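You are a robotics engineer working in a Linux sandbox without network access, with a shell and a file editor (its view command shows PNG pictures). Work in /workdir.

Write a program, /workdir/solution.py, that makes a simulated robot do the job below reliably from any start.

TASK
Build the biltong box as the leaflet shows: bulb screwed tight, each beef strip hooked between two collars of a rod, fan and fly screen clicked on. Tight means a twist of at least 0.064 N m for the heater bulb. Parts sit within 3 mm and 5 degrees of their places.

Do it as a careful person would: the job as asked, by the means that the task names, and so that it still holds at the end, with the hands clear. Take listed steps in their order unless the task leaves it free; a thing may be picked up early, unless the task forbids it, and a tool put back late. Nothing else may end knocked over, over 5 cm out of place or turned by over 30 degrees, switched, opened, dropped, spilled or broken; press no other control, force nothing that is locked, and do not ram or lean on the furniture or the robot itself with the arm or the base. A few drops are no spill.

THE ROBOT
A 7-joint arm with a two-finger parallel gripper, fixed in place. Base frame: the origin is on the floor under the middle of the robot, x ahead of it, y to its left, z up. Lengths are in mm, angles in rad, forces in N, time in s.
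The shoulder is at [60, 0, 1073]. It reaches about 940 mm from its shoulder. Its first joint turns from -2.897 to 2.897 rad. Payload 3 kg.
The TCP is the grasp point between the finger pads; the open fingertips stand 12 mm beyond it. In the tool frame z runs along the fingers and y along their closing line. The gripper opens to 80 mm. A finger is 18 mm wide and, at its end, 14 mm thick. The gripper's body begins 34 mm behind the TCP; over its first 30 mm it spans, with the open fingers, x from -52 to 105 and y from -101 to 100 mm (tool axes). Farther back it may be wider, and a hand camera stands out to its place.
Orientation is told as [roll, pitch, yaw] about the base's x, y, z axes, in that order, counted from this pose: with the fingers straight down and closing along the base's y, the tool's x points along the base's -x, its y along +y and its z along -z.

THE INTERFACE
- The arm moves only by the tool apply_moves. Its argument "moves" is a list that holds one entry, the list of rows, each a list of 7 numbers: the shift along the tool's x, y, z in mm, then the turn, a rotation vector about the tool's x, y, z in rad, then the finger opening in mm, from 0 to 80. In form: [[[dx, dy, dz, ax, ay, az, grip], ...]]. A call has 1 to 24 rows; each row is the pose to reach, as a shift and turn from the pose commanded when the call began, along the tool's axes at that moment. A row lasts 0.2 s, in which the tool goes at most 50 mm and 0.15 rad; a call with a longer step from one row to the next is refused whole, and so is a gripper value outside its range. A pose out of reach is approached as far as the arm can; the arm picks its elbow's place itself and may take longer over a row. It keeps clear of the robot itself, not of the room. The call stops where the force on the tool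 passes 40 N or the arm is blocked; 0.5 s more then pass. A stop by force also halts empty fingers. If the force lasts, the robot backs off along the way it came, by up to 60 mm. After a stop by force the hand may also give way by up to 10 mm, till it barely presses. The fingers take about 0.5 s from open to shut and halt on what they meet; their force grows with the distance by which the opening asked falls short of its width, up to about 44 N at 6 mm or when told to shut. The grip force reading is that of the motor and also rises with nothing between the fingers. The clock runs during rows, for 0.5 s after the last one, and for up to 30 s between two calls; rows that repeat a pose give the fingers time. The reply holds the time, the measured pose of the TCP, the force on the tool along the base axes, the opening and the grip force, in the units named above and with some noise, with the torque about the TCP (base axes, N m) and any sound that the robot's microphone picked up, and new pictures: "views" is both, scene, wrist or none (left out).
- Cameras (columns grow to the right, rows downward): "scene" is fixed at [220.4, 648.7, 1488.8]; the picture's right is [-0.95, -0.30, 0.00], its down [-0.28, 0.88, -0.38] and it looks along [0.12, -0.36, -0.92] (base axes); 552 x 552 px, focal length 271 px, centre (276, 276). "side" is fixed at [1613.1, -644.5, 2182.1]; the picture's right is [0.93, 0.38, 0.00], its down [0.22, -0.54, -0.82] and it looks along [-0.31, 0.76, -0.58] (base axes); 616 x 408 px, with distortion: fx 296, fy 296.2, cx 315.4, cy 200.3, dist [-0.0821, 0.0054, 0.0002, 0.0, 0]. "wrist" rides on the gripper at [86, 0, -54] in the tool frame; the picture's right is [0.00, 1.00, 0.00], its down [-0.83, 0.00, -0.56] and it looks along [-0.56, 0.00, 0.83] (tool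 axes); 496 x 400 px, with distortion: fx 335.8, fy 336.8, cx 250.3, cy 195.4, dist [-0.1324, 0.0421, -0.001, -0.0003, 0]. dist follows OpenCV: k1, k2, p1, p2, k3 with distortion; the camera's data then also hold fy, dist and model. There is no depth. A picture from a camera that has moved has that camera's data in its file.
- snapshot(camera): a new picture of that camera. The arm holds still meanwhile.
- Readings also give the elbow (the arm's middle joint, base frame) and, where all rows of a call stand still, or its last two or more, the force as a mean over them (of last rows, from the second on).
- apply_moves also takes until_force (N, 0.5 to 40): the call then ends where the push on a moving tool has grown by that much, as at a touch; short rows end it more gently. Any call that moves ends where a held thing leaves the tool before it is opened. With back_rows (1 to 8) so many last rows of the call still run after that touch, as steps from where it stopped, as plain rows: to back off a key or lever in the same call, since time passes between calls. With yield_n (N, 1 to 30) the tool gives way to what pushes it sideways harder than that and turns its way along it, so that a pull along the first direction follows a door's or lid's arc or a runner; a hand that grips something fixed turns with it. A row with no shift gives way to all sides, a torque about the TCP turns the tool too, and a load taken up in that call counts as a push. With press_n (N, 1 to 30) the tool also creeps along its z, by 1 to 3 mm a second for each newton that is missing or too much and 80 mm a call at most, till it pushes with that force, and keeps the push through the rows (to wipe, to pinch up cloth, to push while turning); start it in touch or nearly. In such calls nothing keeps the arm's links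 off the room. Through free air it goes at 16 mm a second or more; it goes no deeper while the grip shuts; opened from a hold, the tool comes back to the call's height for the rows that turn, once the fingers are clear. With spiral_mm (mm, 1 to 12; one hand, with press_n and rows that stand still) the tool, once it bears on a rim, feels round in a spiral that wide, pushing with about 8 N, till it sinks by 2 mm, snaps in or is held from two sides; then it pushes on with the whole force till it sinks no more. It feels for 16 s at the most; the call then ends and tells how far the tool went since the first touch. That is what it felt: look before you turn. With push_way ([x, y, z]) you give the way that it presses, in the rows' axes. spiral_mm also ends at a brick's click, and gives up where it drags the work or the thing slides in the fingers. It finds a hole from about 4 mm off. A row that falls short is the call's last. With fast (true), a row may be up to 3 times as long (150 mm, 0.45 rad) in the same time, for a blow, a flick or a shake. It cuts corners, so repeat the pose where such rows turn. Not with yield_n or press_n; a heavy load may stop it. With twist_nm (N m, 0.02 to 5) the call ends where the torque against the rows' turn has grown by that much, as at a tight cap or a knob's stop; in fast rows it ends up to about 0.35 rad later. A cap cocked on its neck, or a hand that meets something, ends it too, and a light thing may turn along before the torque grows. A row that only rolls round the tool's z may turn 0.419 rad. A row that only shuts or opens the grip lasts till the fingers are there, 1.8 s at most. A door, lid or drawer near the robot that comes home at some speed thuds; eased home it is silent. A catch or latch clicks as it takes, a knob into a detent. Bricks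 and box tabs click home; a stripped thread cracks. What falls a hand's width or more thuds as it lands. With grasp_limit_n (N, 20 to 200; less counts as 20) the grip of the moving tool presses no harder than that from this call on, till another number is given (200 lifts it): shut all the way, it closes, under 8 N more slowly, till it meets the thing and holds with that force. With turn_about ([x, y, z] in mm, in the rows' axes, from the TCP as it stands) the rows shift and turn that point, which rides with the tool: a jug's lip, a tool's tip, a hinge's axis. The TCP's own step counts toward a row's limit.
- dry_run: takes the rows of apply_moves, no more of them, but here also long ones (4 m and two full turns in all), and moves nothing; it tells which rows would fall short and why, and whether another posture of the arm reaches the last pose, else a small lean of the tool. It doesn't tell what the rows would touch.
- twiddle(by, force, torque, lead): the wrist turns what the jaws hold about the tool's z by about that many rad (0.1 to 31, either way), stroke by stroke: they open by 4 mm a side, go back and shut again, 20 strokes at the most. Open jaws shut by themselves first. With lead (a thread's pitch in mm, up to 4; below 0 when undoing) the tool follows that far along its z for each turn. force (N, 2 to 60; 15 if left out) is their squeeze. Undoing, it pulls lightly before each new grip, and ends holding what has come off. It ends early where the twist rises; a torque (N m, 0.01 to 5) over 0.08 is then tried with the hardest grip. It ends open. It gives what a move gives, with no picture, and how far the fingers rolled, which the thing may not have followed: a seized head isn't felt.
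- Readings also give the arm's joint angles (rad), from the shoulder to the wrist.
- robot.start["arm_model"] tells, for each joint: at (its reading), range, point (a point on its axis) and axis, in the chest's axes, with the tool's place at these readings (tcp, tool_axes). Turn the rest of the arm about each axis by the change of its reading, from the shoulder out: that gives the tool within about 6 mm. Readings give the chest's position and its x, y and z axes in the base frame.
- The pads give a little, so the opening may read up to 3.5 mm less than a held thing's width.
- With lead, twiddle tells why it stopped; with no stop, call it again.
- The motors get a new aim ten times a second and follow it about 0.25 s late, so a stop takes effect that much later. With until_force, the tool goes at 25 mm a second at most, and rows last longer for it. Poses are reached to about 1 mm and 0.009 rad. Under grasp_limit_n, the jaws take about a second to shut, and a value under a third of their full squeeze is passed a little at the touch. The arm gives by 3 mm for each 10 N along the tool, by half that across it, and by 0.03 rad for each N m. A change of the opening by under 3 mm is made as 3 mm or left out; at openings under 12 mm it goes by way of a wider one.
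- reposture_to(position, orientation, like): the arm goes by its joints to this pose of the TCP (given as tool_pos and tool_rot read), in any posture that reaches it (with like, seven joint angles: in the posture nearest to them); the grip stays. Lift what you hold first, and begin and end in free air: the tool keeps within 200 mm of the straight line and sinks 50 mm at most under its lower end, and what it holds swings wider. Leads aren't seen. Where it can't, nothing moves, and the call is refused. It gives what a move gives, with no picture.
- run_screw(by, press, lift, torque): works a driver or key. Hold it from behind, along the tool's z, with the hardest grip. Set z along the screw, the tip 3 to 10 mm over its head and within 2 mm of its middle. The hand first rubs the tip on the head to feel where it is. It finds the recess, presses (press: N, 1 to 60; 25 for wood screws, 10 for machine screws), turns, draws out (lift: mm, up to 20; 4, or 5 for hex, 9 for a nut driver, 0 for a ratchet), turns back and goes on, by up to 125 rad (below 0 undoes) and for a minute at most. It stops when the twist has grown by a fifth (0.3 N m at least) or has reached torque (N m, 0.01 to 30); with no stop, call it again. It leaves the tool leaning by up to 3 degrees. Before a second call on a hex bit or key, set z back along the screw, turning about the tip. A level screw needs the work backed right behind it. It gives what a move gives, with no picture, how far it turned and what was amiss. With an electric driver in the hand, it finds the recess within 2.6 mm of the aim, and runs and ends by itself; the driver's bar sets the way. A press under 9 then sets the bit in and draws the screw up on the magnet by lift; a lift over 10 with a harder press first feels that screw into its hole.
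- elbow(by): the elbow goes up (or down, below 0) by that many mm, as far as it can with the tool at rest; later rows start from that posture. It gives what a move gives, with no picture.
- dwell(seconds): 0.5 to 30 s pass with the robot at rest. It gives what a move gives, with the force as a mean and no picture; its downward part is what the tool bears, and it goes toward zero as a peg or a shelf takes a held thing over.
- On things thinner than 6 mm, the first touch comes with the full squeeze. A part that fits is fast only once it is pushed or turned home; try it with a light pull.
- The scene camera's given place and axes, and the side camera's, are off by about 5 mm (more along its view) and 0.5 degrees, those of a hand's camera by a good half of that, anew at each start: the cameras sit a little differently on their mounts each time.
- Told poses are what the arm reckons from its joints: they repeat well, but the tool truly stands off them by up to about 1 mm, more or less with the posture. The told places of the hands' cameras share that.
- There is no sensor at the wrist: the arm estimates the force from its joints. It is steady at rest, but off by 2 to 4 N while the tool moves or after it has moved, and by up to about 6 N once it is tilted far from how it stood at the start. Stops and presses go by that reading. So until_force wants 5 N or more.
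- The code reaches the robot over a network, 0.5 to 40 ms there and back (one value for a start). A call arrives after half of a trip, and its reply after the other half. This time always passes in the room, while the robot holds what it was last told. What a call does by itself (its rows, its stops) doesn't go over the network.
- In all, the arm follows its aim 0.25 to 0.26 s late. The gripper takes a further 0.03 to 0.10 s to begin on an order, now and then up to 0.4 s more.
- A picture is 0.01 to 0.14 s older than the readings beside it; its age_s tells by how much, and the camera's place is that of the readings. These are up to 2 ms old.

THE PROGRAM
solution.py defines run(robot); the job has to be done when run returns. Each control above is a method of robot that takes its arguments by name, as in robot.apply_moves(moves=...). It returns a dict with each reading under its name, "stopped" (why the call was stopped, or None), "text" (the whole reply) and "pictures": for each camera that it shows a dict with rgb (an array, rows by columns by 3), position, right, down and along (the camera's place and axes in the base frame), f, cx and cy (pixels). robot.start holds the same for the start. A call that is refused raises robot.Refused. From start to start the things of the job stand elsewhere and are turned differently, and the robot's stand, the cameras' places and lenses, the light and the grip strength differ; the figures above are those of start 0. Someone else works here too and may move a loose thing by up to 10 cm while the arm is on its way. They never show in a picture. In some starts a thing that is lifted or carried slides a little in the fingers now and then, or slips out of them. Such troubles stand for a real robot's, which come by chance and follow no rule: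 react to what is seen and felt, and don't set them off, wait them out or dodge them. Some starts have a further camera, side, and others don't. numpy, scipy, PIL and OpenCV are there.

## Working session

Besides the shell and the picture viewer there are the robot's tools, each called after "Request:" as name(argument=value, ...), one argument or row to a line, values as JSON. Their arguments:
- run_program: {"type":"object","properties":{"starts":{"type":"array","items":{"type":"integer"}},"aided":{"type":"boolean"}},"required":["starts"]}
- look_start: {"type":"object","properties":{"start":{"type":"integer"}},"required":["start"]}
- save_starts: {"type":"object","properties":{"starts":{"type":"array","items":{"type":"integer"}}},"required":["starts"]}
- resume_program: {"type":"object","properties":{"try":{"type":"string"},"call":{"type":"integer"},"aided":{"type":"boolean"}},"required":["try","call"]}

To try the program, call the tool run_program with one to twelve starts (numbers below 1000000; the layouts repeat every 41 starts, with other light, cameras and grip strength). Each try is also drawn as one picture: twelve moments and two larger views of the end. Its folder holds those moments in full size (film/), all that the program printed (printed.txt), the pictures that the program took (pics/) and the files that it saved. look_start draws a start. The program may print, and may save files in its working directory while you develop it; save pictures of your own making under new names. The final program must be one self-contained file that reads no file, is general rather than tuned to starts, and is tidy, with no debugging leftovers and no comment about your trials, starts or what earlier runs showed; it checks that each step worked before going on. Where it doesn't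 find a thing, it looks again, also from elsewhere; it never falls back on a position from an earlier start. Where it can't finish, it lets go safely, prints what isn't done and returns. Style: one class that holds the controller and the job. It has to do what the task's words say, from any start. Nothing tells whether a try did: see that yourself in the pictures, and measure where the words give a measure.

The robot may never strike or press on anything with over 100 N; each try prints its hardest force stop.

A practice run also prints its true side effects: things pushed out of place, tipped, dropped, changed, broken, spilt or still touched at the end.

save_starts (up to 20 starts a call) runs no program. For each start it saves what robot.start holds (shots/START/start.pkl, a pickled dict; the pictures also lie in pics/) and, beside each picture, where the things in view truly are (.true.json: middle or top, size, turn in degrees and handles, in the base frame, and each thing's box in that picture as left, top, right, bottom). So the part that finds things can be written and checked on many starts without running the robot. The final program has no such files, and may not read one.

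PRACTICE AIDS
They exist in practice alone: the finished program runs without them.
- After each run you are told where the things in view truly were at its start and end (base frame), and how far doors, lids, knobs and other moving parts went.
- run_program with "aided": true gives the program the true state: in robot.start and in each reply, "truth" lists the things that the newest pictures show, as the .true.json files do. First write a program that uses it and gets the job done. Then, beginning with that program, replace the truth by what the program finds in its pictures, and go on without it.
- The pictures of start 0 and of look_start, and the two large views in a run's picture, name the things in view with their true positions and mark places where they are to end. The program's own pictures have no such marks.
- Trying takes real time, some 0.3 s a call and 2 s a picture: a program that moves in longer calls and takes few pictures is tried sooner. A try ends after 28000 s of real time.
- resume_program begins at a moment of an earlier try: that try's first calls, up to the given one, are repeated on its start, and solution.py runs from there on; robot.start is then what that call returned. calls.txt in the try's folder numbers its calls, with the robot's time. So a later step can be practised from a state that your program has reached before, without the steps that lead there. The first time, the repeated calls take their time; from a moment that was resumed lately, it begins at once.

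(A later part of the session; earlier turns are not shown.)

```bash
cd /workdir && cat src/30_arm.py src/40_eye.py
```

```text
class BiltongBox:
    """The controller and the job."""

    def __init__(self, robot):
        self.robot = robot
        self.reply = robot.start
        self.grip = 80.0
        self.resync()
        arm, chest = robot.start["arm_model"], np.array(robot.start["chest position"])
        self.joint_zero, self.joint_range = np.array(arm["at"]), np.array(arm["range"])
        self.joint_points, self.joint_axes = arm["point"] + chest, unit(np.array(arm["axis"]))
        self.tool_zero = pose(arm["tcp"] + chest, np.transpose(arm["tool_axes"]))
        self.shoulder = self.joint_points[1]
        self.table = 740.0
        self.camera_fix = np.zeros(6)
        self.ceiling = 250.0
        self.place, self.shapes, self.bulk = {}, dict(SHAPES), dict(BULK)
        self.panels = list(PANELS)
        self.stock_rack(self.panels)
        self.load, self.held = None, np.eye(4)
        self.origin = self.goal = None
        self.spare_rods, self.homes, self.left = [], {}, {}
        self.handles = [("post", np.eye(4))]
        self.pegs = [shift(x=37 * k - 92.5) for k in range(len(STRIP_SEATS))]
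        self.snaps = 0

    # ------------------------------------------------------------------ the arm

    @property
    def tool(self):
        turn = Rotation.from_euler("xyz", self.reply["tool_rot"]).as_matrix()
        return pose(self.reply["tool_pos"], turn @ FINGERS_DOWN)

    @property
    def force(self):
        return np.array(self.reply["contact_force"])

    def azimuth(self, point):
        return np.arctan2(*(point[:3] - self.shoulder)[1::-1])

    def stretch(self, tools):
        """How far the wrist is from the shoulder at these tool poses."""
        tools = np.asarray(tools)
        along = tools[..., :3, 2]
        wrist = tools[..., :3, 3] - WRIST_BACK * along - self.shoulder
        height = np.sum(wrist * along, axis=-1)
        return np.hypot(height, np.sqrt(np.sum(wrist ** 2, axis=-1) - height ** 2) - WRIST_ASIDE)

    def twist(self, tool):
        """The hand's turn from the arm's plane, and its lean as a rotation vector."""
        axis = np.cross(-Z, tool[:3, 2])
        lean = unit(axis) * np.arctan2(np.linalg.norm(axis), -tool[2, 2])
        upright = pose(turn=-lean) @ tool @ pose(turn=FINGERS_DOWN)
        return wrap(yaw_of(upright) - self.azimuth(tool[:3, 3]) - 45 * DEG) + 45 * DEG, lean

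    def links(self, joints):
        """A point on each joint's axis, the axes and the tool's pose at these joint angles."""
        chain, points, axes = np.eye(4), [], []
        for point, axis, angle in zip(self.joint_points, self.joint_axes, joints - self.joint_zero):
            points.append(carry(chain, point))
            axes.append(chain[:3, :3] @ axis)
            chain = chain @ spin(axis, angle, point)
        return np.array(points), np.array(axes), chain @ self.tool_zero

    def joints_for(self, tool, joints=None):
        """Joint angles that reach a pose, near the given ones or else with the elbow up; or None."""
        if joints is None:
            joints = [self.azimuth(tool[:3, 3]), 0.3, 0.0, 1.6, 0.0, 1.2, -self.twist(tool)[0]]
        low, high = self.joint_range[:, 0] + 0.12, self.joint_range[:, 1] - 0.12
        low[3] = 0.55
        for _ in range(60):
            points, axes, now = self.links(np.array(joints))
            miss = np.r_[tool[:3, 3] - now[:3, 3], 200 * rotvec(tool @ inverse(now))]
            if np.linalg.norm(miss) < 0.5:
                return np.array(joints)
            slope = np.c_[np.cross(axes, now[:3, 3] - points), 200 * axes].T
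            change = slope.T @ np.linalg.solve(slope @ slope.T + 50 * np.eye(6), miss)
            joints = np.clip(joints + change * min(1.0, 0.3 / np.abs(change).max()), low, high)
        return None

    def reaches(self, *tools):
        return all(FOLDED <= self.stretch(t) <= STRETCH and abs(self.azimuth(t[:3, 3])) < 100 * DEG
                   and self.joints_for(t) is not None for t in tools)

    def line(self, start, end, step=45.0, turn=0.13):
        way = inverse(start) @ end
        count = int(max(np.linalg.norm(way[:3, 3]) / step, np.linalg.norm(rotvec(way)) / turn)) + 1
        return [between(start, end, (i + 1) / count) for i in range(count)]

    def resync(self):
        """Takes the measured pose for the commanded one."""
        self.aim, self.doubt = self.tool, 4 * SCATTER

    def track(self, aim):
        """Follows the commanded pose, which the arm does not tell, with a Kalman filter on the measured one."""
        lever = np.eye(6)
        lever[:3, 3:] = np.cross(np.eye(3), (aim - self.aim)[:3, 3]).T
        self.aim, self.doubt = aim, lever @ self.doubt @ lever.T + SCATTER * np.repeat([0.1, 0.005], 3)
        if np.linalg.norm(self.force) < 5 and not self.reply["stopped"]:
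            gain = self.doubt @ np.linalg.inv(self.doubt + SCATTER)
            change = gain @ np.r_[(self.tool - aim)[:3, 3], rotvec(self.tool @ inverse(aim))]
            self.aim = pose(change[:3]) @ spin(change[3:], 1.0, aim[:3, 3]) @ aim
            self.doubt = self.doubt - gain @ self.doubt

    def move(self, *tools, step=45.0, **options):
        """Goes in straight lines through these poses. False if the arm stopped before the last."""
        path = [self.aim]
        for tool in tools:
            path += self.line(path[-1], tool, step)
        for first in range(1, len(path), 21):
            batch = [self.aim] + self.line(self.aim, path[first], 49.0, 0.145) + path[first + 1:first + 21]
            steps = [inverse(self.aim) @ tool for tool in batch[1:]]
            rows = [[*map(float, np.r_[s[:3, 3], rotvec(s)]), float(self.grip)] for s in steps]
            self.reply = self.robot.apply_moves(moves=[rows], **options)
            self.note_reply()
            self.snaps += bool(re.search(r"heard:.*(snap|click)", self.reply["text"]))
            if self.load and ("left the tool" in (self.reply["stopped"] or "")
                              or self.reply["opening"] < JAWS[self.load][1] - 4):
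                self.resync()
                raise Trouble(f"the {self.unload()} slipped out of the fingers")
            touch = re.search(r"row (\d+): the force on the tool changed", self.reply["stopped"] or "")
            if touch:
                start, end = batch[int(touch[1]) - 1:int(touch[1]) + 1]
                way = (end - start)[:3, 3]
                self.track(between(start, end, np.clip((self.tool - start)[:3, 3] @ way / (way @ way + 1e-6), -1, 2)))
                return False
            miss = inverse(self.tool) @ batch[-1]
            give = 6 + 0.4 * np.linalg.norm(self.force)
            if self.reply["stopped"] or np.linalg.norm(miss[:3, 3]) > give or np.linalg.norm(rotvec(miss)) > 0.1:
                self.resync()
                return False
            self.track(batch[-1])
        return True

    def go(self, *tools, **options):
        if not self.move(*tools, **options):
            raise Trouble(f"the arm was held up: {self.reply['stopped'] or 'it fell short'}")

    def feel(self, tool, force=10.0, step=10.0):
        """Goes slowly to a pose. False if it touched something on the way."""
        return self.move(tool, step=step, until_force=force)

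    def jaws(self, opening, **options):
        """Opens or shuts the fingers and tells the opening reached."""
        self.grip = opening
        self.move(self.aim, self.aim, **options)
        return self.reply["opening"]

    def arc(self, start, end):
        """Poses from one to the other round the robot's stand, the hand turning as its joint allows."""
        ends = []
        for tool in (start, end):
            twist, lean = self.twist(tool)
            ends.append(np.r_[np.linalg.norm(tool[:2, 3] - self.shoulder[:2]), self.azimuth(tool[:3, 3]),
                              tool[2, 3], twist, lean])
        way = ends[1] - ends[0]
        length = np.linalg.norm([way[0], way[1] * max(ends[0][0], ends[1][0]), way[2]])
        count = int(max(length / 45, (abs(way[1] + way[3]) + np.linalg.norm(way[4:])) / 0.13)) + 1
        path = []
        for share in (np.arange(count) + 1) / count:
            radius, azimuth, height, twist, *lean = ends[0] + way * share
            at = [*(self.shoulder[:2] + radius * np.array([np.cos(azimuth), np.sin(azimuth)])), height]
            path.append(pose(at, lean) @ hand(0 * Z, azimuth + twist))
        return path

    def within_reach(self, tool):
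        """The pose, moved toward the robot or away from it as far as the arm needs."""
        inward = unit((self.shoulder - tool[:3, 3]) * [1, 1, 0])
        for _ in range(200):
            stretch = self.stretch(tool)
            if FOLDED <= stretch <= STRETCH:
                break
            tool = pose(2 * inward * np.sign(stretch - FOLDED)) @ tool
        return tool

    def raised(self, tool):
        """The pose, lifted till the hand and its load are above everything on the table."""
        points = [HAND[::5], [(0, -54, 12), (0, 54, 12)]]
        points += [carry(self.held, skin(*box, 500)) for box in self.bulk.get(self.load, [])]
        lowest = carry(tool, np.vstack(points))[:, 2].min()
        return self.within_reach(shift(z=max(0.0, self.table + self.ceiling - lowest)) @ tool)

    def right_elbow(self):
        """Brings the elbow to where clearance() expects it, with the tool at rest. False if it is there already."""
        joints = self.joints_for(self.aim)
        if joints is None:
            return False
        now, wanted = (self.links(np.array(angles))[0][3] for angles in (self.reply["joint angles"], joints))
        if np.linalg.norm(now - wanted) < 30:
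            return False
        self.trace("ELBOW", np.linalg.norm(now - wanted))
        with contextlib.suppress(self.robot.Refused):
            self.reply = self.robot.reposture_to(position=self.reply["tool_pos"], orientation=self.reply["tool_rot"],
                                                 like=joints.tolist())
            self.resync()
        return True

    def travel(self, tool):
        """Rises till it is clear of everything, crosses over and comes down."""
        up, over = self.raised(self.aim), self.raised(tool)
        self.go(*map(self.within_reach, self.line(self.aim, up) + [self.raised(p) for p in self.arc(up, over)]))
        if self.right_elbow() or not np.allclose(over, tool):
            self.go(*map(self.within_reach, self.line(over, tool)[:-1]), tool, step=15)
    # ------------------------------------------------------------------ the camera

    def picture(self):
        """Takes a picture with the hand camera; the fingers and what they hold are masked out."""
        self.move(self.aim, self.aim)
        view = self.view_of(self.robot.snapshot(camera="wrist")["pictures"]["wrist"], self.reply["opening"])
        if self.load in WATCHED:
            self.measure_load(view)
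        for low, high in self.bulk.get(self.load, []):
            self.blind(view, carry(view["tool"] @ self.held, skin(np.subtract(low, 1.5), np.add(high, 1.5), 25)))
        return view

    def measure_load(self, view):
        """Notes how the held thing has slid in the fingers, if the picture clearly shows that it has."""
        shape = dict(self.shapes[self.load], edges=self.shapes[self.load]["edges"] * (np.arange(12) != 10))

        def match(held, free, reach):
            return self.fit(shape, view["tool"] @ held, [view], free, reach, pivot=inverse(held))

        kept = match(self.held, (0.3, 0.5, 0.3, 0, 0.006, 0), 3)[1]
        where, share = max((match(self.held @ shift(z=-drop), (1.5, 0.5, 1.5, 0, 0.05, 0), 6) for drop in range(-2, 15, 2)),
                           key=lambda pair: pair[1])
        self.trace("held", self.load, kept, share, *(inverse(view["tool"]) @ where - self.held)[[2, 0], 3])
        if share > max(0.45, kept + 0.15):
            self.held = inverse(view["tool"]) @ where

    def view_of(self, shot, opening):
        left, _, right = np.linalg.svd(np.array([shot["right"], shot["down"], shot["along"]]).T)
        view = dict(rgb=shot["rgb"].astype(np.float32), told=pose(shot["position"], left @ right),
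                    focal=np.array([shot["f"], shot.get("fy", shot["f"])]),
                    centre=np.array([shot["cx"], shot["cy"]]), dist=np.array(shot.get("dist", np.zeros(5))))
        view["tool"] = view["told"] @ inverse(pose(CAMERA_AT, CAMERA_AXES.T))
        view["free"] = np.ones(view["rgb"].shape[:2], np.uint8)
        for side in (1, -1):
            corners = [(x, side * (opening / 2 + y), z) for x in (-13, 13)
                       for y, z in ((-3, 15), (17, 15), (-3, -16), (34, -16))]
            self.blind(view, carry(view["tool"], corners))
        return view

    def blind(self, view, corners):
        """Marks what a convex body with these corners hides in a picture."""
        pixels = self.project(view, corners, np.zeros(6), everywhere=True)
        cv2.fillConvexPoly(view["free"], cv2.convexHull(np.clip(pixels, -3000, 3000).astype(np.int32)), 0)

    def eye(self, view, fix=None):
        fix = self.camera_fix if fix is None else fix
        return view["told"] @ pose(fix[:3], fix[3:] / 300)

    def project(self, view, points, fix=None, everywhere=False):
        """The pixels of these points; those far outside the picture come out as NaN."""
        local = carry(inverse(self.eye(view, fix)), points)
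        flat = local[..., :2] / np.maximum(local[..., 2:], 1.0)
        square = np.sum(flat ** 2, axis=-1, keepdims=True)
        if not everywhere:
            flat = np.where(square < 1.4, flat, np.nan)
        k1, k2, p1, p2 = view["dist"][:4]
        square = np.minimum(square, 1.4)
        x, y = flat[..., :1], flat[..., 1:]
        skew = np.concatenate([2 * p1 * x * y + p2 * (square + 2 * x * x),
                               2 * p2 * x * y + p1 * (square + 2 * y * y)], axis=-1)
        return (flat * (1 + k1 * square + k2 * square ** 2) + skew) * view["focal"] + view["centre"]

    def sample(self, image, pixels, mode=cv2.INTER_LINEAR):
        grid = np.nan_to_num(pixels, nan=-9.0).astype(np.float32)
        flat = grid if grid.ndim == 3 else grid.reshape(1, -1, 2)
        values = cv2.remap(image, flat, None, mode, borderMode=cv2.BORDER_CONSTANT, borderValue=0)
        return values.reshape(grid.shape[:-1] + image.shape[2:])

    def viewpoint(self, target, distance, heading, slope):
        """A reachable tool pose from which the camera looks at a point, down by about that slope."""
        level = np.array([np.cos(heading), np.sin(heading), 0.0])
        at = target - distance * (np.cos(slope) * level - np.sin(slope) * Z)
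        radial = unit((target - self.shoulder) * [1, 1, 0])
        sense = -1.0 if np.linalg.norm(target[:2] - self.shoulder[:2]) > 480 else 1.0
        past = spin(X, -20 * DEG * (self.load == "plate"))
        for _ in range(40):
            along = unit(target - at)
            down = unit(np.cross(along, np.cross(Z, level)))
            tool = pose(at, np.c_[np.cross(down, along), down, along]) @ past @ inverse(pose(CAMERA_AT, CAMERA_AXES.T))
            if self.raised(tool)[2, 3] > tool[2, 3]:
                at = at + 10 * Z
            elif self.reaches(tool):
                return tool
            else:
                at = at + 12 * sense * radial
        return None

    def look(self, target, distance, heading, slope=60 * DEG):
        """A list with one picture of a point, or an empty one if no such view can be reached."""
        tool = self.viewpoint(np.array(target, float), distance, heading, slope)
        if tool is None:
            return []
        self.travel(tool)
        return [self.picture()]

    # ------------------------------------------------------------------ matching models to pictures

    def visible_edges(self, shape, where, view):
        """The model's samples that a picture shows: places and outward steps in its frame, and signs."""
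        edges = shape["edges"]
        eye = carry(inverse(where), self.eye(view)[:3, 3])
        points, out, faces, radius, signs = edges[:, :3], edges[:, 3:6], edges[:, 6:9], edges[:, 9:10], edges[:, 10]
        sight = unit(eye - points)
        aside = unit(np.cross(out, sight))
        along = np.where(radius != 0, out, np.cross(faces, out))
        out = np.where(radius != 0, aside * np.sign(radius), out)
        points = points + aside * radius
        seen = (radius[:, 0] != 0) | (np.sum(faces * sight, axis=1) > 0.08)
        seen &= (edges[:, 11] == 0) | (np.sum(out * sight, axis=1) < 0.02)
        seen &= np.abs(np.sum(along * sight, axis=1)) < 0.97
        with np.errstate(divide="ignore", invalid="ignore"):
            for low, high in shape["solids"]:
                near, far = (low + 0.3 - points) / sight, (high - 0.3 - points) / sight
                enter, leave = np.minimum(near, far).max(axis=1), np.maximum(near, far).min(axis=1)
                seen &= ~((enter < leave) & (leave > 0))
        pixels = self.project(view, carry(where, points))
        size = np.array(view["free"].shape[::-1])
        seen &= np.all((pixels > 4) & (pixels < size - 5), axis=1)
        seen &= self.sample(view["free"], pixels, cv2.INTER_NEAREST) > 0
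        return points[seen], out[seen], along[seen], signs[seen]

    def match_edges(self, shape, where, view, reach):
        """For each visible sample the nearest clear edge in the picture, within reach pixels."""
        points, out, along, signs = self.visible_edges(shape, where, view)
        if len(points) == 0:
            return None
        pixels, ahead, beyond = (self.project(view, carry(where, points + d)) for d in (0, 0.1 * along, 0.1 * out))
        tangent = unit(ahead - pixels)
        normal = tangent[:, ::-1] * [1, -1]
        normal *= np.sign(np.sum(normal * (beyond - pixels), axis=1, keepdims=True))
        offsets = np.arange(-np.ceil(reach) - 1.5, np.ceil(reach) + 1.6, 0.5)
        line = pixels[:, None] + offsets[:, None] * normal[:, None]
        profile = sum(self.sample(view["rgb"], line + s * tangent[:, None], cv2.INTER_CUBIC) for s in (-1, 0, 1)) / 3
        level = (profile[:, :-3] + profile[:, 3:]).mean(axis=2) / 2
        drop = (profile[:, :-3] + profile[:, 1:-2] - profile[:, 2:-1] - profile[:, 3:]) / 2
        offsets = offsets[:-3] + 0.75
        strength = np.where(signs[:, None] == 0, np.sqrt(np.mean(drop ** 2, axis=2)),
                            signs[:, None] * (drop @ shape["colour"]))
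        before, peak, after = strength[:, :-2], strength[:, 1:-1], strength[:, 2:]
        contrast = peak / (level[:, 1:-1] + 40)
        worth = np.where((peak >= before) & (peak > after) & (contrast > 0.045), np.sqrt(np.abs(contrast)), 0)
        worth = worth * np.exp(-0.5 * (offsets[1:-1] / reach) ** 2)
        rows, best = np.arange(len(points)), worth.argmax(axis=1)
        before, peak, after = before[rows, best], peak[rows, best], after[rows, best]
        offset = offsets[1:-1][best] + 0.25 * (before - after) / np.minimum(before - 2 * peak + after, -1e-6)
        weight = np.where(worth[rows, best] > 0, np.minimum(contrast[rows, best] / 0.2, 1.0), 0.0)
        offset = np.where(weight > 0, offset, 0.0)
        scale = view["focal"][0] / np.linalg.norm(carry(where, points) - view["told"][:3, 3], axis=1)
        return dict(view=view, points=points, normal=normal, weight=weight, slack=np.maximum(0.9, 0.7 * scale),
                    goal=np.sum(pixels * normal, axis=1) + offset)

    def fit(self, shape, where, views, free=(30, 30, 0.5, 0, 0, 0.5), reach=6.0, calibrate=False, pivot=np.eye(4)):
        """Moves a model onto its edges in the pictures.

        free tells how far it may be expected to shift along and turn about the axes of the pivot,
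        a frame of its own.
        Returns its pose and the share of its visible edges that were found.
        """
        spread = np.r_[free, np.array([2.0, 2.0, 3.0, 2.0, 2.0, 2.0]) * calibrate]
        active = np.flatnonzero(spread)
        state = np.zeros(12)

        def posed(s):
            return where @ pivot @ pose(s[:3], s[3:6]) @ inverse(pivot)

        def misses(s, matches):
            p, fix = posed(s), self.camera_fix + s[6:]
            return np.nan_to_num(np.concatenate([
                np.sum(self.project(m["view"], carry(p, m["points"]), fix) * m["normal"], axis=1) - m["goal"]
                for m in matches]), nan=99.0)

        for width in np.r_[np.geomspace(reach, 1.5, 5), 1.5]:
            matches = [m for m in (self.match_edges(shape, posed(state), view, width) for view in views) if m]
            if not matches:
                return where, 0.0
            trust = np.concatenate([m["weight"] for m in matches])
            for _ in range(2):
                miss = misses(state, matches)
                slope = np.array([(misses(state + 1e-3 * spread * np.eye(12)[i], matches) - miss) / 1e-3
                                  for i in active]).T
                weight = trust / (1 + (miss / (0.35 * width)) ** 2) ** 2
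                prior = np.r_[state[:6], self.camera_fix][active] / spread[active]
                state[active] -= spread[active] * np.linalg.solve(
                    slope.T * weight @ slope + np.eye(len(active)), slope.T @ (weight * miss) + prior)
                self.camera_fix = self.camera_fix + state[6:]
                state[6:] = 0
        found = (np.abs(misses(state, matches)) < np.concatenate([m["slack"] for m in matches])) & (trust > 0)
        return posed(state), found.sum() / max(len(found), min(120, 0.2 * len(shape["edges"])))

    def candidates(self, shape, views, centre, radius, cell):
        """The poses round a point, and at its height, at which the model's key edges match best."""
        edges = shape["key"]
        border = int(np.abs(np.hypot(edges[:, 0], edges[:, 1])).max() / cell) + 2
        size = 2 * int(radius / cell) + 1
        axis = (np.arange(size + 2 * border) - size // 2 - border) * cell
        floor = np.stack(np.meshgrid(axis + centre[0], axis + centre[1], [centre[2]]), axis=-1)[:, :, 0]
        layers = []
        for height in np.unique(edges[:, 2]):
            field, cover = np.zeros(floor.shape[:2] + (2,), np.float32), np.zeros(floor.shape[:2], np.float32)
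            for view in views:
                pixels = self.project(view, floor + height * Z)
                seen = cv2.erode(self.sample(view["free"], pixels, cv2.INTER_NEAREST), np.ones((5, 5), np.uint8))
                flat = cv2.GaussianBlur(self.sample(view["rgb"] @ shape["colour"], pixels), (0, 0), 0.6)
                rise = np.dstack([cv2.Sobel(flat, cv2.CV_32F, 1, 0), cv2.Sobel(flat, cv2.CV_32F, 0, 1)])
                field += rise * (seen / (np.linalg.norm(rise, axis=2) + 60))[..., None]
                cover += seen
            field = cv2.GaussianBlur(field / (cover + 0.3)[..., None], (0, 0), 0.7)
            layer = edges[edges[:, 2] == height]
            layers.append((field[..., 0].copy(), field[..., 1].copy(), layer[::len(edges) // 150 + 1]))
        best, best_yaw = np.full((size, size), -np.inf, np.float32), np.zeros((size, size))
        for angle in np.arange(0, shape["period"] + 1e-6, 1.5 / border):
            turn, score = pose(turn=Z * angle), np.zeros((size, size), np.float32)
            for rise_x, rise_y, layer in layers:
                cells = np.round(carry(turn, layer[:, :3])[:, :2] / cell).astype(int) + border
                for (i, j), (u, v, _) in zip(cells, -layer[:, 10:11] * carry(turn, layer[:, 3:6])):
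                    score = cv2.scaleAdd(rise_x[j:j + size, i:i + size], u, score)
                    score = cv2.scaleAdd(rise_y[j:j + size, i:i + size], v, score)
            best_yaw[score > best] = angle
            best = np.maximum(best, score)
        found = []
        for _ in range(8):
            j, i = np.unravel_index(best.argmax(), best.shape)
            found.append(pose(floor[j + border, i + border], Z * best_yaw[j, i]))
            cv2.circle(best, (int(i), int(j)), 5, -1e9, -1)
        return found
```

```bash
cd /workdir && cat src/45_room.py src/50_find.py
```

```text
    # ------------------------------------------------------------------ keeping clear

    def gap(self, points, without=()):
        """How near these points come to the things on the table, up to 30 mm."""
        least, points = 30.0, points[points[:, 2] < self.table + self.ceiling + 10]
        for name in self.place.keys() - set(without):
            boxes, local = np.array(self.bulk[name]), (points - self.place[name][:3, 3]) @ self.place[name][:3, :3]
            for axis in range(3):
                low, high = boxes[:, 0, axis].min() - 30, boxes[:, 1, axis].max() + 30
                local = local[(local[:, axis] > low) & (local[:, axis] < high)]
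            if len(local):
                beyond = np.maximum(boxes[:, :1] - local, local - boxes[:, 1:])
                gaps = np.linalg.norm(np.maximum(beyond, 0), axis=2) + np.minimum(beyond.max(axis=2), 0)
                least = min(least, gaps.min())
        return least

    def clearance(self, tool, opening, without=()):
        """How far the hand and the wrist stay from other things at a pose."""
        fingers = [(x, side * (opening / 2 + y), z) for x in (-9.5, 9.5) for side in (1, -1)
                   for y, z in ((0, 12), (14, 12), (15, 0), (16, -10), (20, -17), (24, -24), (28, -30))]
        body = carry(tool, HAND)
        room = min(self.gap(body), body[:, 2].min() - self.table, self.gap(carry(tool, fingers), without))
        if room < 0 or carry(tool, -WRIST_BACK * Z)[2] - 160 * np.hypot(*tool[:2, 2]) > self.table + 310:
            return room
        joints = self.joints_for(tool)
        if joints is None:
            return -np.inf
        points, axes, _ = self.links(joints)
        housing = carry(pose(points[5], np.c_[axes[4], np.cross(axes[5], axes[4]), axes[5]]), HOUSING)
        outer = housing[::3][(housing[::3] - points[5]) @ axes[5] > 40]
        return min(room, self.gap(np.vstack([housing, outer - 40 * axes[4], outer - 80 * axes[4]])) - 5)

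    def strain(self, tool, opening, without=(), rise=0.0):
        """How cramped and twisted the arm is at a pose; inf where it won't do or can't rise from there."""
        stretches = self.stretch([tool + shift(z=height) - np.eye(4) for height in (0, rise, 50, 100, 150, 200)])
        if stretches[:2].max() > STRETCH or stretches.min() < FOLDED:
            return np.inf
        twist = self.twist(tool)[0]
        room = self.clearance(tool, opening, without) if -2.25 < twist < 3.82 else 0.0
        if room <= 1:
            return np.inf
        return max(0.0, 20 - room) ** 2 / 12 + 1.5 * abs(twist) + 12 * (not -1.9 < twist < 3.4) + self.trespass(tool)

    def cheapest(self, options, strain):
        """Of the (cost, pose) options the one with the least sum of cost and strain, and that sum."""
        least, best = np.inf, None
        for cost, option in sorted(options, key=lambda pair: pair[0]):
            if cost < least and cost + (extra := strain(option)) < least:
                least, best = cost + extra, option
        return least, best

    def best_grasp(self, name, where, grasps, opening, without=()):
        return self.cheapest(grasps, lambda g: self.strain(where @ g, opening, (name, HOLDERS.get(name), *without), 33))

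    def best_seat(self, name, seats, grasp, opening):
        frame = self.place["frame"]
        return self.cheapest([(0.0, seat) for seat in seats],
                             lambda seat: self.strain(frame @ seat @ grasp, opening, (), ENTRIES.get(name, 0)))

    def seated(self, name, seats, opening):
        """A thing's grasps with the strain at its seat added to their costs; held off its middle, it could tip there."""
        return [(cost + 0.02 * grasp[0, 3] ** 2 + self.best_seat(name, seats, grasp, opening)[0], grasp)
                for cost, grasp in GRASPS[name]]

    def choose(self, name, where, grasps, opening, without=()):
        cost, grasp = self.best_grasp(name, where, grasps, opening, without)
        if grasp is None:
            raise Trouble(f"there is no room to take hold of the {name}")
        self.trace("chose", name, cost, grasp)
        return grasp

    def footprint(self, name, *poses):
        """Points on the foot of a thing at these poses."""
        foot = np.vstack([skin(low, np.minimum(high, [np.inf, np.inf, 30])) for low, high in self.bulk[name]])
        return np.vstack([carry(where, foot) for where in poses])

    def span(self, name, where):
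        """How near to the robot and how far from it the foot of a thing is at a pose."""
        corners = carry(where, skin(*self.bulk[name][0], 40))
        distances = np.linalg.norm(corners[:, :2] - self.shoulder[:2], axis=1)
        return distances.min(), distances.max()

    def beyond_things(self, point, *more):
        """How far a point lies outside the ring through the middles of the things and these further points."""
        corners = [where[:2, 3] for where in self.place.values()] + [other[:2] for other in more]
        return -cv2.pointPolygonTest(cv2.convexHull(np.float32(corners)), tuple(map(float, point[:2])), True)

    def trespass(self, tool):
        """How far a low wrist reaches out beyond the parts, where tall things of other jobs may stand."""
        wrist = carry(tool, -WRIST_BACK * Z)
        if wrist[2] > self.table + 350:
            return 0.0
        left = unit(np.cross(Z, wrist - self.shoulder))
        return max(0.0, *(self.beyond_things(wrist + aside * left, self.shoulder) - 135 for aside in (130, -60)))

    def disturbed(self, name):
        """Whether a thing was last seen away from where the arm left it."""
        return name in self.left and apart(self.place[name], self.left[name]) > 20

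    def plan_shove(self, name, trouble, through=(), turns=range(-24, 25, 4)):
        """The least trouble that a thing gives near where it was found, and its pose for that; None if it may stay.

        What someone has moved is taken back to its former place only if it is of no use near the new one.
        """
        start, foot, without = self.place[name], self.footprint(name, np.eye(4)), (name, "rod", *through)
        homes = self.homes.setdefault(name, [start])
        if self.disturbed(name):
            homes.insert(0, start)
        self.left[name] = start
        margin = min(4.0, self.gap(carry(start, foot), without)) - 0.1
        limit = max(690.0, *(self.span(name, home)[1] + 15 for home in homes))

        def cost(goal):
            self.place[name] = goal
            way = (carry(between(start, goal, share), foot) for share in (1.0, 0.6, 0.3))
            if goal is not start and (self.span(name, goal)[1] > limit
                                      or any(self.gap(points, without) < margin for points in way)):
                return np.inf
            return trouble(goal)

        options, steps = [(0.0, start)], np.linspace(-42, 42, 9 if name in ("frame", "rack") else 5)
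        for home, x, y, turn in itertools.product(homes, [0.0] if name == "cradle" else steps, steps, turns):
            goal = home @ pose((x, y, 0), Z * turn * DEG)
            if np.hypot(x, y) <= 42:
                effort = 12 + 0.3 * apart(goal, start) + 0.4 * abs(yaw_of(inverse(start) @ goal)) / DEG
                options.append((effort + 100 * (apart(goal, homes[0]) > 45 > apart(start, homes[0])), goal))
        least, best = self.cheapest(options, cost)
        self.place[name] = start
        self.trace("shove", name, least, None if best is None else inverse(start) @ best)
        return least, None if best is start else best

    def drag(self, name, goal):
        """Slides a holder to a pose by the part of it that is in the fingers."""
        handle = inverse(self.place[name]) @ self.aim
        try:
            self.move(*(where @ handle for where in self.line(self.place[name], goal, 4.0, 0.02)), until_force=25)
        finally:
            self.st("shoved")
            self.place[name] = self.left[name] = self.aim @ inverse(handle)

    def shove(self, name, goal, part, where):
        """Slides a thing over the table to a pose, by a part that is where."""
        start, opening = self.place[name], JAWS[part][0]
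        self.place[name] = goal
        grasps = [(cost + self.strain(goal @ inverse(start) @ where @ grasp, opening, (name,)), grasp)
                  for cost, grasp in GRASPS[part]]
        self.place[name] = start
        handle = where @ self.choose(part, where, grasps, opening, (name,))
        self.grip = opening
        self.travel(self.hover(handle, 135 if part == "plate" else 33))
        if self.feel(handle, 12):
            self.jaws(0, grasp_limit_n=200)
            self.drag(name, goal)
            self.jaws(opening)
        self.go(self.within_reach(self.aim @ shift(z=-45)), step=15)


    # ------------------------------------------------------------------ finding things

    def polar(self, azimuth, radius, height=0.0):
        return np.r_[self.shoulder[:2] + radius * np.array([np.cos(azimuth), np.sin(azimuth)]), self.table + height]

    def on_table(self, where):
        """The pose, set level on the table."""
        return pose([*where[:2, 3], self.table], Z * yaw_of(where))

    def distance(self, where):
        return np.linalg.norm(where[:2, 3] - self.shoulder[:2])

    def refit(self, name, where, views, free=None, reach=8.0):
        """A thing's pose near where it was thought to be, and the share of its edges that were seen."""
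        shape = self.shapes[name]
        free = free or (30, 30, 0, 0, 0, 0.5 * (shape["period"] > 0))
        guesses = [where] + [where @ pose(side * PITCHES[name]) for side in (1, -1) if name in PITCHES]
        found, share = max((self.fit(shape, guess, views, free, reach) for guess in guesses), key=lambda pair: pair[1])
        if reach > 4 or share > ENOUGH[name] - 0.2: self.trace(name, share, found)
        return found, share

    def spot(self, name, views, centre, radius, heights=(0,), free=None):
        """All poses round a point at which the pictures show a thing of this kind, the best first."""
        fits = [self.refit(name, guess, views, free, 8 if free else 4) for height in heights
                for guess in self.candidates(self.shapes[name], views, np.r_[centre[:2], self.table + height], radius,
                                             5 if name == "frame" else 2.5)]
        found = []
        for where, share in sorted(fits, key=lambda pair: -pair[1]):
            socket = name == "bulb" and apart(where, self.place["frame"]) < 10 and where[2, 3] < self.table + 10
            if share >= ENOUGH[name] and not socket and all(apart(where, other) > 20 for other in found):
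                found.append(where)
        return found

    def find_frame(self):
        """Sweeps the table for the frame and calibrates the camera on it. Gives the far and the close pictures."""
        first, views = self.azimuth(self.tool[:3, 3]), []
        for turn, radius in ((0, 600), (30, 600), (-30, 600), (60, 600), (-60, 600), (0, 760), (0, 430), (-95, 600)):
            azimuth = np.clip(first + turn * DEG, -85 * DEG, 85 * DEG)
            views += self.look(self.polar(azimuth, radius), 660, azimuth, 68 * DEG)
            found = self.spot("frame", views[-2:], self.polar(azimuth, radius), 480, free=(30, 30, 10, 0.02, 0.02, 0.5))
            if found:
                break
        else:
            raise Trouble("the frame was not found")
        where, close = self.on_table(found[0]), []
        middle = carry(where, 112 * Z)
        for heading, distance, slope in ((0, 400, 50), (0, 360, 80), (85, 360, 72), (170, 380, 75), (-80, 360, 72),
                                         (-40, 380, 55)):
            close += self.look(middle, distance, self.azimuth(middle) + heading * DEG, slope * DEG)
        for reach in (24, 12, 5):
            where, share = self.fit(self.shapes["frame"], where, close, (30, 30, 0.3, 0, 0, 0.5), reach, calibrate=True)
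        self.trace("calibrated", share, self.camera_fix, where)
        if share < 0.75:
            self.camera_fix = np.zeros(6)
            raise Trouble("the camera could not be calibrated on the frame")
        self.place["frame"] = where
        return views, close

    def redness(self, where, views):
        """How clearly the pictures show the red switch where a frame with this pose would have it."""
        patch = carry(where, [(x, -83, z) for x in (64, 67, 70, 73, 76) for z in (9, 12, 15)])
        best = 0.0
        for view in views:
            if carry(inverse(where), view["told"][:3, 3])[1] < -100:
                red, green, _ = np.median(self.sample(view["rgb"], self.project(view, patch)), axis=0)
                best = max(best, (red - green) / (red + green + 30))
        return best

    def face_front(self, views):
        """Turns the frame's pose so that its -y side is the one with the switch."""
        both = either_way(self.place["frame"])
        for side in sorted(both, key=lambda p: self.redness(p, views)):
            reds = [self.redness(p, views) for p in both]
            if max(reds) > 0.55 and 0.1 < min(reds) < max(reds) - 0.2:
                break
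            views = views + self.look(carry(side, (70, -83, 10)), 330, yaw_of(side) + 90 * DEG, 60 * DEG)
        reds = [self.redness(p, views) for p in both]
        self.trace("red", np.array(reds))
        if max(reds) < max(0.4, min(reds) + 0.1):
            raise Trouble("the front of the frame was not found")
        self.place["frame"] = both[int(np.argmax(reds))]

    def overview(self, shift_by=0.0):
        """Pictures of the table round the frame."""
        frame, views = self.place["frame"], []
        for turn, farther in ((-32, -20), (-18, -110), (0, -130), (30, -40), (20, 120)):
            azimuth = min(self.azimuth(frame[:3, 3]) + (turn + shift_by) * DEG, 88 * DEG)
            views += self.look(self.polar(azimuth, self.distance(frame) + farther, 40), 470, azimuth, 66 * DEG)
        return views

    def note(self, name, found):
        """Keeps the place of a thing, and that of its holder."""
        where = found[0]
        if name in self.place and self.shapes[name]["period"] == np.pi:
            where = max(either_way(where), key=lambda p: p[:3, 0] @ self.place[name][:3, 0])
        elif name == "stand":
            where = max(either_way(where), key=lambda p: self.distance(p @ shift(x=1)))
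        if name == "bulb":
            self.place.setdefault("holder", where)
        if name == "rod" and (len(found) > len(self.spare_rods) or "cradle" not in self.place):
            cradle = self.place["cradle"] = pose(np.mean(found, axis=0)[:3, 3], where[:3, :3])
            where, *others = sorted(found, key=lambda rod: -apart(rod, self.place["frame"]))
            self.spare_rods = [inverse(cradle) @ rod for rod in others]
        self.place[name] = where

    def survey(self):
        """Finds the frame and all the parts."""
        far, close = self.find_frame()
        self.face_front(far + close)
        self.left["frame"], self.homes["frame"] = self.place["frame"], [self.place["frame"]]
        views = far + self.overview()
        names = ("bulb", "plate", "rack", "rod", "stand", "lid", "fan", "screen")
        for name in names:
            found = self.spot(name, views, self.place["frame"][:3, 3], 480)
            if found:
                self.note(name, found)
        for name in names:
            if name not in self.place:
                self.search(name)

    def search(self, name):
        """Looks for a thing round its last place, where it may also lie on something, then all over the table."""
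        last, views = self.place.get(name), []
        flat = [0.0] + [6.7 - ROD_HEIGHT] * (name == "rod")
        for turns in [(-25, 30), (80, -75)] * (last is not None):
            middle, raised = carry(last, np.mean(self.bulk[name][-1], axis=0)), last[2, 3] - self.table
            for turn in turns:
                views += self.look(middle, 400, self.azimuth(middle) + turn * DEG, 70 * DEG)
            found = self.spot(name, views, middle, 170, flat + [raised] * bool(raised > 5))
            if not found and name in WATCHED:
                found = self.spot(name, views, middle, 170, (0, 12, 26, 50, 78), (30, 30, 12, 0.15, 0.15, 0.3))
            if found:
                return self.note(name, found)
        for turn in (0, 14, -14):
            found = self.spot(name, self.overview(turn), self.place["frame"][:3, 3], 520, flat)
            if found:
                return self.note(name, found)
        raise Trouble(f"the {name} was not found")

    def red_lumps(self, middle, distance, hanging):
        """Looks at a point from all sides. Gives the middle and the axis of each red lump, and the views that show it."""
        grid = np.stack(np.meshgrid(*(np.arange(-240, 241, 4) + at for at in middle[:2]),
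                                    np.arange(4, 260, 4) + self.table), axis=-1)
        views, votes = [], []
        for turn in (-80, -25, 30, 100, 170):
            for view in self.look(middle, distance, self.azimuth(middle) + turn * DEG, 65 * DEG):
                for where in hanging:
                    self.blind(view, carry(where, skin((-17, -12, 24), (17, 12, 108), 500)))
                red, green, _ = np.moveaxis(view["rgb"], 2, 0)
                meat = (red - green > 0.42 * (red + green + 10)) * view["free"]
                pixels = self.project(view, grid.reshape(len(grid), -1, 3))
                votes.append(self.sample(meat, pixels, cv2.INTER_NEAREST).reshape(grid.shape[:3]))
                views.append(view)
        lumps = []
        for least in range(len(views), 1, -1):
            labels = ndimage.label(sum(votes) >= least)[0]
            sizes = np.bincount(labels[labels > 0], minlength=1)
            for label in np.argsort(-sizes)[:np.sum(sizes > 70)]:
                cloud = grid[labels == label]
                axis = np.linalg.svd(cloud - cloud.mean(axis=0), full_matrices=False)[2][0]
                clear = [view for view, vote in zip(views, votes) if vote[labels == label].mean() > 0.7]
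                lumps.append((cloud.mean(axis=0), axis, clear))
        return lumps

    def find_strip(self, index, near):
        """The pose of a strip that has fallen, in whatever way it lies."""
        frame, stand = self.place["frame"], self.place["stand"]
        hanging = [frame @ seat for seat in STRIP_SEATS[:index]] + [stand @ peg for peg in self.pegs[index + 1:]]
        for middle in (near, carry(stand, 40 * Z), carry(frame, 100 * Z)):
            lumps = self.red_lumps(middle, 450, hanging)
            for centre, axis, views in self.red_lumps(lumps[0][0], 300, hanging)[:4] if lumps else []:
                side = unit(np.cross(axis, (0.01, 0.02, 1)))
                guesses = [pose(centre, np.c_[side, np.cross(up, side), up]) @ pose(-66 * Z, Z * roll * DEG)
                           for up in (axis, -axis) for roll in range(0, 360, 45)]
                fits = [self.fit(self.shapes["strip"], guess, views, (6, 6, 8, 0.2, 0.2, 0.3), 14, pivot=shift(z=80))
                        for guess in guesses]
                where, share = max(fits, key=lambda pair: pair[1])
                self.trace("strip", len(views), np.array([f[1] for f in fits]), carry(where, 88 * Z), where[:3, :3].T.ravel())
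                if share > ENOUGH["strip"]:
                    return where
        raise Trouble("the strip was not found")

    def confirm(self, name):
        """Takes a picture to check a thing's place. False if it had to be corrected by much."""
        where = self.place[name]
        seen, share = self.refit(name, where, [self.picture()])
        if share < ENOUGH[name]:
            self.search(name)
            return False
        self.place[name] = seen
        return apart(seen, where) < 6

    def locate(self, name, heading, back=60.0, height=330.0):
        """Looks down on a thing with the hand upright, and gives its pose."""
        for attempt in range(4):
            self.travel(self.raised(hand(carry(self.place[name], (height + 25 * attempt) * Z), heading) @ shift(x=back)))
            if self.confirm(name):
                return self.place[name]
        raise Trouble(f"the {name} could not be located")
```

```bash
cd /workdir && cat src/60_hand.py src/65_fallen.py
```

```text
    # ------------------------------------------------------------------ taking and letting go

    def hover(self, tool, height):
        return self.within_reach(shift(z=height) @ tool)

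    def heading(self, tool):
        return self.azimuth(tool[:3, 3]) + self.twist(tool)[0]

    def holding_at(self, where):
        """The tool pose that puts the load at a pose."""
        return where @ inverse(self.held)

    def height_over(self, where):
        return (inverse(where) @ self.tool @ self.held)[2, 3]

    def tips_over_table(self, tool, opening):
        return carry(tool, skin((-9, -opening / 2 - 14, 0), (9, opening / 2 + 14, 12), 500))[:, 2].min() - self.table

    def grasp(self, name, where, grasp):
        """Comes down on a thing and shuts the fingers. False, with the fingers open, if they missed it."""
        opening, least, most = JAWS[name]
        target = where @ grasp
        self.jaws(opening)
        if not self.feel(shift(z=max(0.0, 1.5 - self.tips_over_table(target, opening))) @ target):
            self.trace("missed", name, self.reply["stopped"])
            return False
        if not least - 4 < self.jaws(0, grasp_limit_n=SQUEEZES.get(name, 200)) < most + 1.5:
            self.trace("missed", name, self.reply["opening"])
            self.jaws(opening)
            return False
        miss = inverse(target) @ self.tool
        self.load, self.held = name, inverse(grasp @ pose(miss[:3, 3] * [1, 0, 1], rotvec(miss) * Y))
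        if self.shapes[name]["period"] == 0:
            self.held = self.held @ spin(Z, yaw_of(inverse(self.held) @ pose(turn=FINGERS_DOWN)))
        self.origin = self.aim @ self.held
        self.place.pop(name, None)
        self.st("took", name)
        return True

    def take(self, name, grasps):
        """Takes hold of a thing on the table."""
        for attempt in range(6):
            if name not in self.place or self.best_grasp(name, self.place[name], grasps, JAWS[name][0])[1] is None:
                self.search(name)
            grasp = self.choose(name, self.place[name], grasps, JAWS[name][0])
            self.grip = 80.0
            self.travel(self.hover(self.place[name] @ grasp, 130 + 10 * attempt))
            if self.confirm(name):
                if self.grasp(name, self.place[name], grasp):
                    return
                grasps = [(cost + 6 * (other is grasp), other) for cost, other in grasps]
                self.go(self.hover(self.aim, 130), step=25)
        raise Trouble(f"the {name} could not be picked up")

    def lift(self):
        self.go(self.hover(self.aim, 40), step=12)

    def bring(self, seats, opening, **view):
        """Carries the load over the frame, looks at both, and gives the seat that suits."""
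        grasp = inverse(self.held)
        seat = self.best_seat(self.load, seats, grasp, opening)[1]
        if seat is not None:
            frame = self.locate("frame", self.heading(self.place["frame"] @ seat @ grasp), **view)
            if not self.disturbed("frame") or self.best_seat(self.load, [seat], grasp, opening)[0] < REGRASP:
                self.goal = frame @ seat
                return self.goal
        raise Trouble(f"there is no room to put the {self.load} in")

    def come_over(self, where):
        """Carries the load to a pose from above, the last of the way by feel."""
        tool = self.holding_at(where)
        self.travel(self.hover(tool, np.clip(self.raised(tool)[2, 3] - tool[2, 3], 0, 25)))
        if self.load in WATCHED:
            self.picture()
        self.feel(self.holding_at(where))

    def stir(self, where, half, sway, along, depth=1.5):
        """Stirs the load, which meets a rim at this pose and is twice half long, so that it drops in."""
        path = []
        for k in range(41):
            one, other, lengthwise = sway * np.sin(2 * np.pi * k / np.array([8.0, 5.7, 13.3]))
            path.append(where @ pose((along * lengthwise, (one + other) / 2, 1 - (1 + depth) * k / 40),
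                                     Z * (one - other) / half / 2))
        self.move(*map(self.holding_at, path + [where @ shift(z=-depth)]))

    def lower_into(self, seat, slack, half):
        """Lowers the load till it rests within slack of its seat, stirring it in where it meets a rim."""
        for attempt in range(4):
            if self.feel(self.holding_at(seat @ shift(z=-8)), 7, 3):
                break
            height = self.height_over(seat)
            self.st("seat", attempt, height)
            if height < slack:
                return
            if attempt < 3:
                self.stir(seat @ shift(z=height), half, 2.0 + attempt, 1.6 + 0.7 * attempt)
        raise Trouble(f"the {self.load} did not go into its seat")

    def slide_down(self, seat, depth):
        """Feeds the held panel into grooves of this depth and lets it down to their bottom."""
        mouth = seat @ shift(z=depth)
        self.feel(self.holding_at(mouth @ shift(z=6)))
        for attempt in range(6):
            if self.feel(self.holding_at(mouth @ shift(z=-14)), 6, 2):
                break
            height = self.height_over(mouth)
            self.st("mouth", attempt, height)
            self.stir(mouth @ shift(z=height), self.bulk[self.load][0][1][0], 2.2 + 0.4 * attempt, 0.7 + 0.5 * attempt)
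        else:
            raise Trouble(f"the {self.load} panel did not enter its grooves")
        for _ in range(3):
            if self.feel(self.holding_at(seat @ shift(z=12)), 12):
                break
            self.st("down", self.height_over(seat))
        touched = not self.feel(self.holding_at(seat @ shift(z=-8)), 8, 2)
        self.st("bottom", self.height_over(seat))
        if not touched or self.height_over(seat) > 32:
            raise Trouble(f"the {self.load} panel did not come to the bottom of its grooves")

    def way_out_of_rack(self):
        """The poses that lift the held panel out of the rack, leaning it toward the robot where the reach needs that."""
        path, lean = [], 0.0
        for rise in (33, *range(50, 251, 20)):
            for _ in range(40):
                tool = self.holding_at(self.origin @ spin(X, lean, 212 * Z) @ shift(z=rise))
                if self.stretch(tool) <= STRETCH or rise <= 33:
                    break
                lean += DEG
            path.append(tool)
        return path

    def hook_on(self, seat):
        """Hangs the held strip over a rod or the stand's bar."""
        for way in UNHOOK[::-1]:
            if not self.feel(self.holding_at(seat @ way), 7, 10 if way is UNHOOK[-1] else 4):
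                self.st("hook on", way)
        touched = not self.feel(self.holding_at(seat @ shift(z=-7)), 6, 2)
        self.st("hung", self.height_over(seat))
        if not touched or self.height_over(seat) > 3.5:
            self.unhook(seat)
            raise Trouble("the hook did not catch")

    def unhook(self, where):
        for way in UNHOOK:
            if not self.feel(self.holding_at(where @ way), 8, 4):
                self.st("unhook", way)

    def unload(self):
        """Notes that the load has left the fingers, and where it is likely to lie. Gives its name."""
        name, last, self.load = self.load, self.tool @ self.held, None
        middle = np.mean(self.bulk[name][0], axis=0)
        if self.goal is not None and apart(self.goal, last) < 30:
            self.place[name] = self.goal
        elif apart(self.origin, last) < 30:
            self.place[name] = pose(carry(self.origin, middle), Z * yaw_of(self.origin)) @ pose(-middle)
        else:
            self.place[name] = self.on_table(last)
        return name

    def release(self, opening):
        """Lets go and draws the fingers out."""
        self.unload()
        self.jaws(opening)
        self.go(self.within_reach(self.aim @ shift(z=-45)), step=15)

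    def put_back(self):
        """Returns the load to where it was taken from."""
        self.feel(self.raised(self.aim), 20)
        name, self.goal = self.load, None
        if name == "hook":
            self.come_over(self.origin @ UNHOOK[-1])
            self.hook_on(self.origin)
        elif HOLDERS.get(name) == "rack":
            way = self.way_out_of_rack()[:1:-1]
            self.travel(way[0])
            self.go(*way)
            self.slide_down(self.origin, 30)
        else:
            self.come_over(shift(z=30) @ self.origin)
            self.feel(self.holding_at(shift(z=-8) @ self.origin), 7, 3)
        self.release(min(JAWS[name][0], self.reply["opening"] + 14))

    def clear_hand(self):
        """Puts down what the hand holds, at worst on whatever is below it, and rises."""
        if self.load:
            with contextlib.suppress(Trouble, self.robot.Refused):
                self.put_back()
        if self.load:
            with contextlib.suppress(Trouble, self.robot.Refused):
                self.feel(shift(z=self.table - self.aim[2, 3]) @ self.aim, 7)
                self.release(JAWS[self.load][0])
        self.feel(self.raised(self.aim), 20)

    def sits(self, name):
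        """Whether the thing that has just left the hand is seen at its goal."""
        if self.goal is None or self.place.get(name) is not self.goal:
            return False
        self.grip = 80.0
        self.go(self.hover(self.aim, 60))
        views, middle = [self.picture()], carry(self.goal, np.mean(self.bulk[name][0], axis=0))
        for turn in (None, 0.0, 1.0):
            if turn is not None:
                views = self.look(middle, 300, self.azimuth(middle) + turn, 72 * DEG)
            found, share = self.fit(self.shapes[name], self.goal, views, (2, 2, 2, 0.02, 0.02, 0.03), 6)
            self.trace("sits", name, share, inverse(self.goal) @ found)
            if share > SEATED[name] and np.linalg.norm(carry(found @ inverse(self.goal), middle) - middle) < 4.5:
                del self.place[name]
                return True
        return False

    def built_in(self, name, low, high):
        """Notes that a box in or on a thing is now filled."""
        self.shapes[name] = dict(self.shapes[name], solids=np.vstack([self.shapes[name]["solids"], [(low, high)]]))
        self.bulk[name] = self.bulk[name] + [(low, high)]

    # ------------------------------------------------------------------ picking up a fallen strip

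    def strip_grasp(self, where, grasps, opening):
        """The cost of the best grasp that comes from above and keeps the fingertips off the table, and that grasp."""
        outward = unit((where[:3, 3] - self.shoulder) * [1, 1, 0])
        return self.best_grasp("strip", where, [
            (cost + 30 * (1 + tool[2, 2]), grasp) for cost, grasp in grasps
            if (tool := where @ grasp)[2, 2] < -0.62 and tool[:3, 2] @ outward > -0.45
            and self.tips_over_table(tool, opening) > -5], opening)

    def pick_strip(self, name, where, grasp):
        """Takes a fallen strip and draws it out along its length if that points up."""
        self.grip = JAWS[name][0]
        self.travel(self.hover(where @ grasp, 50))
        if not self.grasp(name, where, grasp):
            raise Trouble("the fallen strip could not be picked up")
        if where[2, 2] > 0.96:
            self.unhook(self.origin)
        else:
            self.feel(self.within_reach(pose(60 * (where[:3, 2] if where[2, 2] > 0.3 else Z)) @ self.aim))

    def draw_strip_out(self, where, trouble):
        """Draws a strip that cannot be grasped out into the open, with the fingertips on its meat."""
        points = carry(where, skin((-8, -4, 28), (8, 4, 148)))
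        margin = min(self.gap(points), 2.0) - 1.5
        touches = [(cost, pose(carry(where, height * Z)) @ touch)
                   for height in (45, 66, 87) for cost, touch in round_grasps(17, 40)]
        touches = sorted(((cost + self.strain(touch, 0), touch) for cost, touch in touches), key=lambda pair: pair[0])[:25]
        options = []
        for angle, length in itertools.product(np.arange(16) * np.pi / 8, (40, 70)):
            way = length * np.array([np.cos(angle), np.sin(angle), 0])
            if all(self.gap(points + share * way) > margin for share in (0.2, 0.5, 0.8)):
                cost = trouble(pose(way) @ where) - self.gap(points + way) + 60 * (self.beyond_things(points[0] + way) > 25)
                options += [(cost + extra, (touch, pose(way) @ touch)) for extra, touch in touches]
        stroke = self.cheapest(options, lambda ends: self.strain(ends[1], 0) + self.strain(between(*ends, 0.5), 0))[1]
        if stroke is None:
            raise Trouble("the fallen strip is out of reach")
        start, end = stroke
        self.trace("draw", start, end)
        self.grip = 0.0
        self.travel(self.hover(start, 25))
        self.feel(shift(z=-12) @ start, 5, 2)
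        self.move(end @ inverse(start) @ self.aim, step=4, press_n=6, push_way=(-self.aim[2, :3]).tolist())
        self.st("drawn")
        self.resync()

    def lay_strip_on_lid(self, trouble):
        """Lays the held strip flat on the lid with its tab over the edge. Gives the place of its middle."""
        lid = self.locate("lid", self.azimuth(self.place["lid"][:3, 3]), 0.0, 260.0)
        flat = min((pose(28 * Z, Y * np.pi / 2) @ spin(Z, k * np.pi / 2) @ shift(z=-118) for k in range(4)),
                   key=lambda lying: self.holding_at(lying)[2, 2])
        rims = [shift(110, y) for y in (55, -55)] + [pose((x, 80, 0), Z * np.pi / 2) for x in (-80, -55, 55, 80)]
        least, spot = self.cheapest([(0.0, side @ rim @ flat) for side in either_way(lid) for rim in rims],
                                    lambda spot: self.strain(self.holding_at(spot), 36, ("lid",)) + trouble(spot))
        if spot is None:
            raise Trouble("there is no room to lay the strip down")
        self.trace("lay", least, carry(spot, 88 * Z), spot[:3, 2])
        self.origin = spot
        self.put_back()
        del self.place["strip"]
        return carry(spot, 88 * Z)

    def rehang_strip(self, index):
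        """Finds a strip that has fallen and hangs it back on the stand. True if it hangs in its seat after all."""
        stand, peg = self.place["stand"], shift(x=max(37 * index - 110, -84))
        near = np.r_[(self.place.pop("hook", stand) + stand)[:2, 3] / 2, self.table + 40]
        self.place.pop("strip", None)

        def best_peg(grasp):
            return self.cheapest([(0.0, way) for way in either_way(stand @ peg)],
                                 lambda way: self.strain(way @ grasp, 16, ("stand",), 55))

        by_tab = partial(self.strip_grasp, opening=JAWS["hook"][0],
                         grasps=[(cost + best_peg(grasp)[0], grasp) for cost, grasp in TAB_GRASPS])
        by_meat = partial(self.strip_grasp, grasps=GRASPS["strip"], opening=JAWS["strip"][0])
        for _ in range(4):
            where = self.find_strip(index, near)
            near = carry(where, 88 * Z)
            if np.linalg.norm(near - carry(self.place["frame"] @ STRIP_SEATS[index], 88 * Z)) < 5 and where[2, 2] > 0.98:
                return True
            if (grasp := by_tab(where)[1]) is not None:
                self.trace("by tab", by_tab(where)[0], grasp)
                self.pick_strip("hook", where, grasp)
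                self.pegs[index], self.origin = peg, best_peg(grasp)[1]
                self.put_back()
                return False
            if (grasp := by_meat(where)[1]) is not None:
                self.pick_strip("strip", where, grasp)
                near = self.lay_strip_on_lid(lambda spot: by_tab(spot)[0])
            else:
                self.draw_strip_out(where, lambda spot: min(by_tab(spot)[0], by_meat(spot)[0] + 40, 120.0))
        raise Trouble("the fallen strip's tab is out of reach")
```

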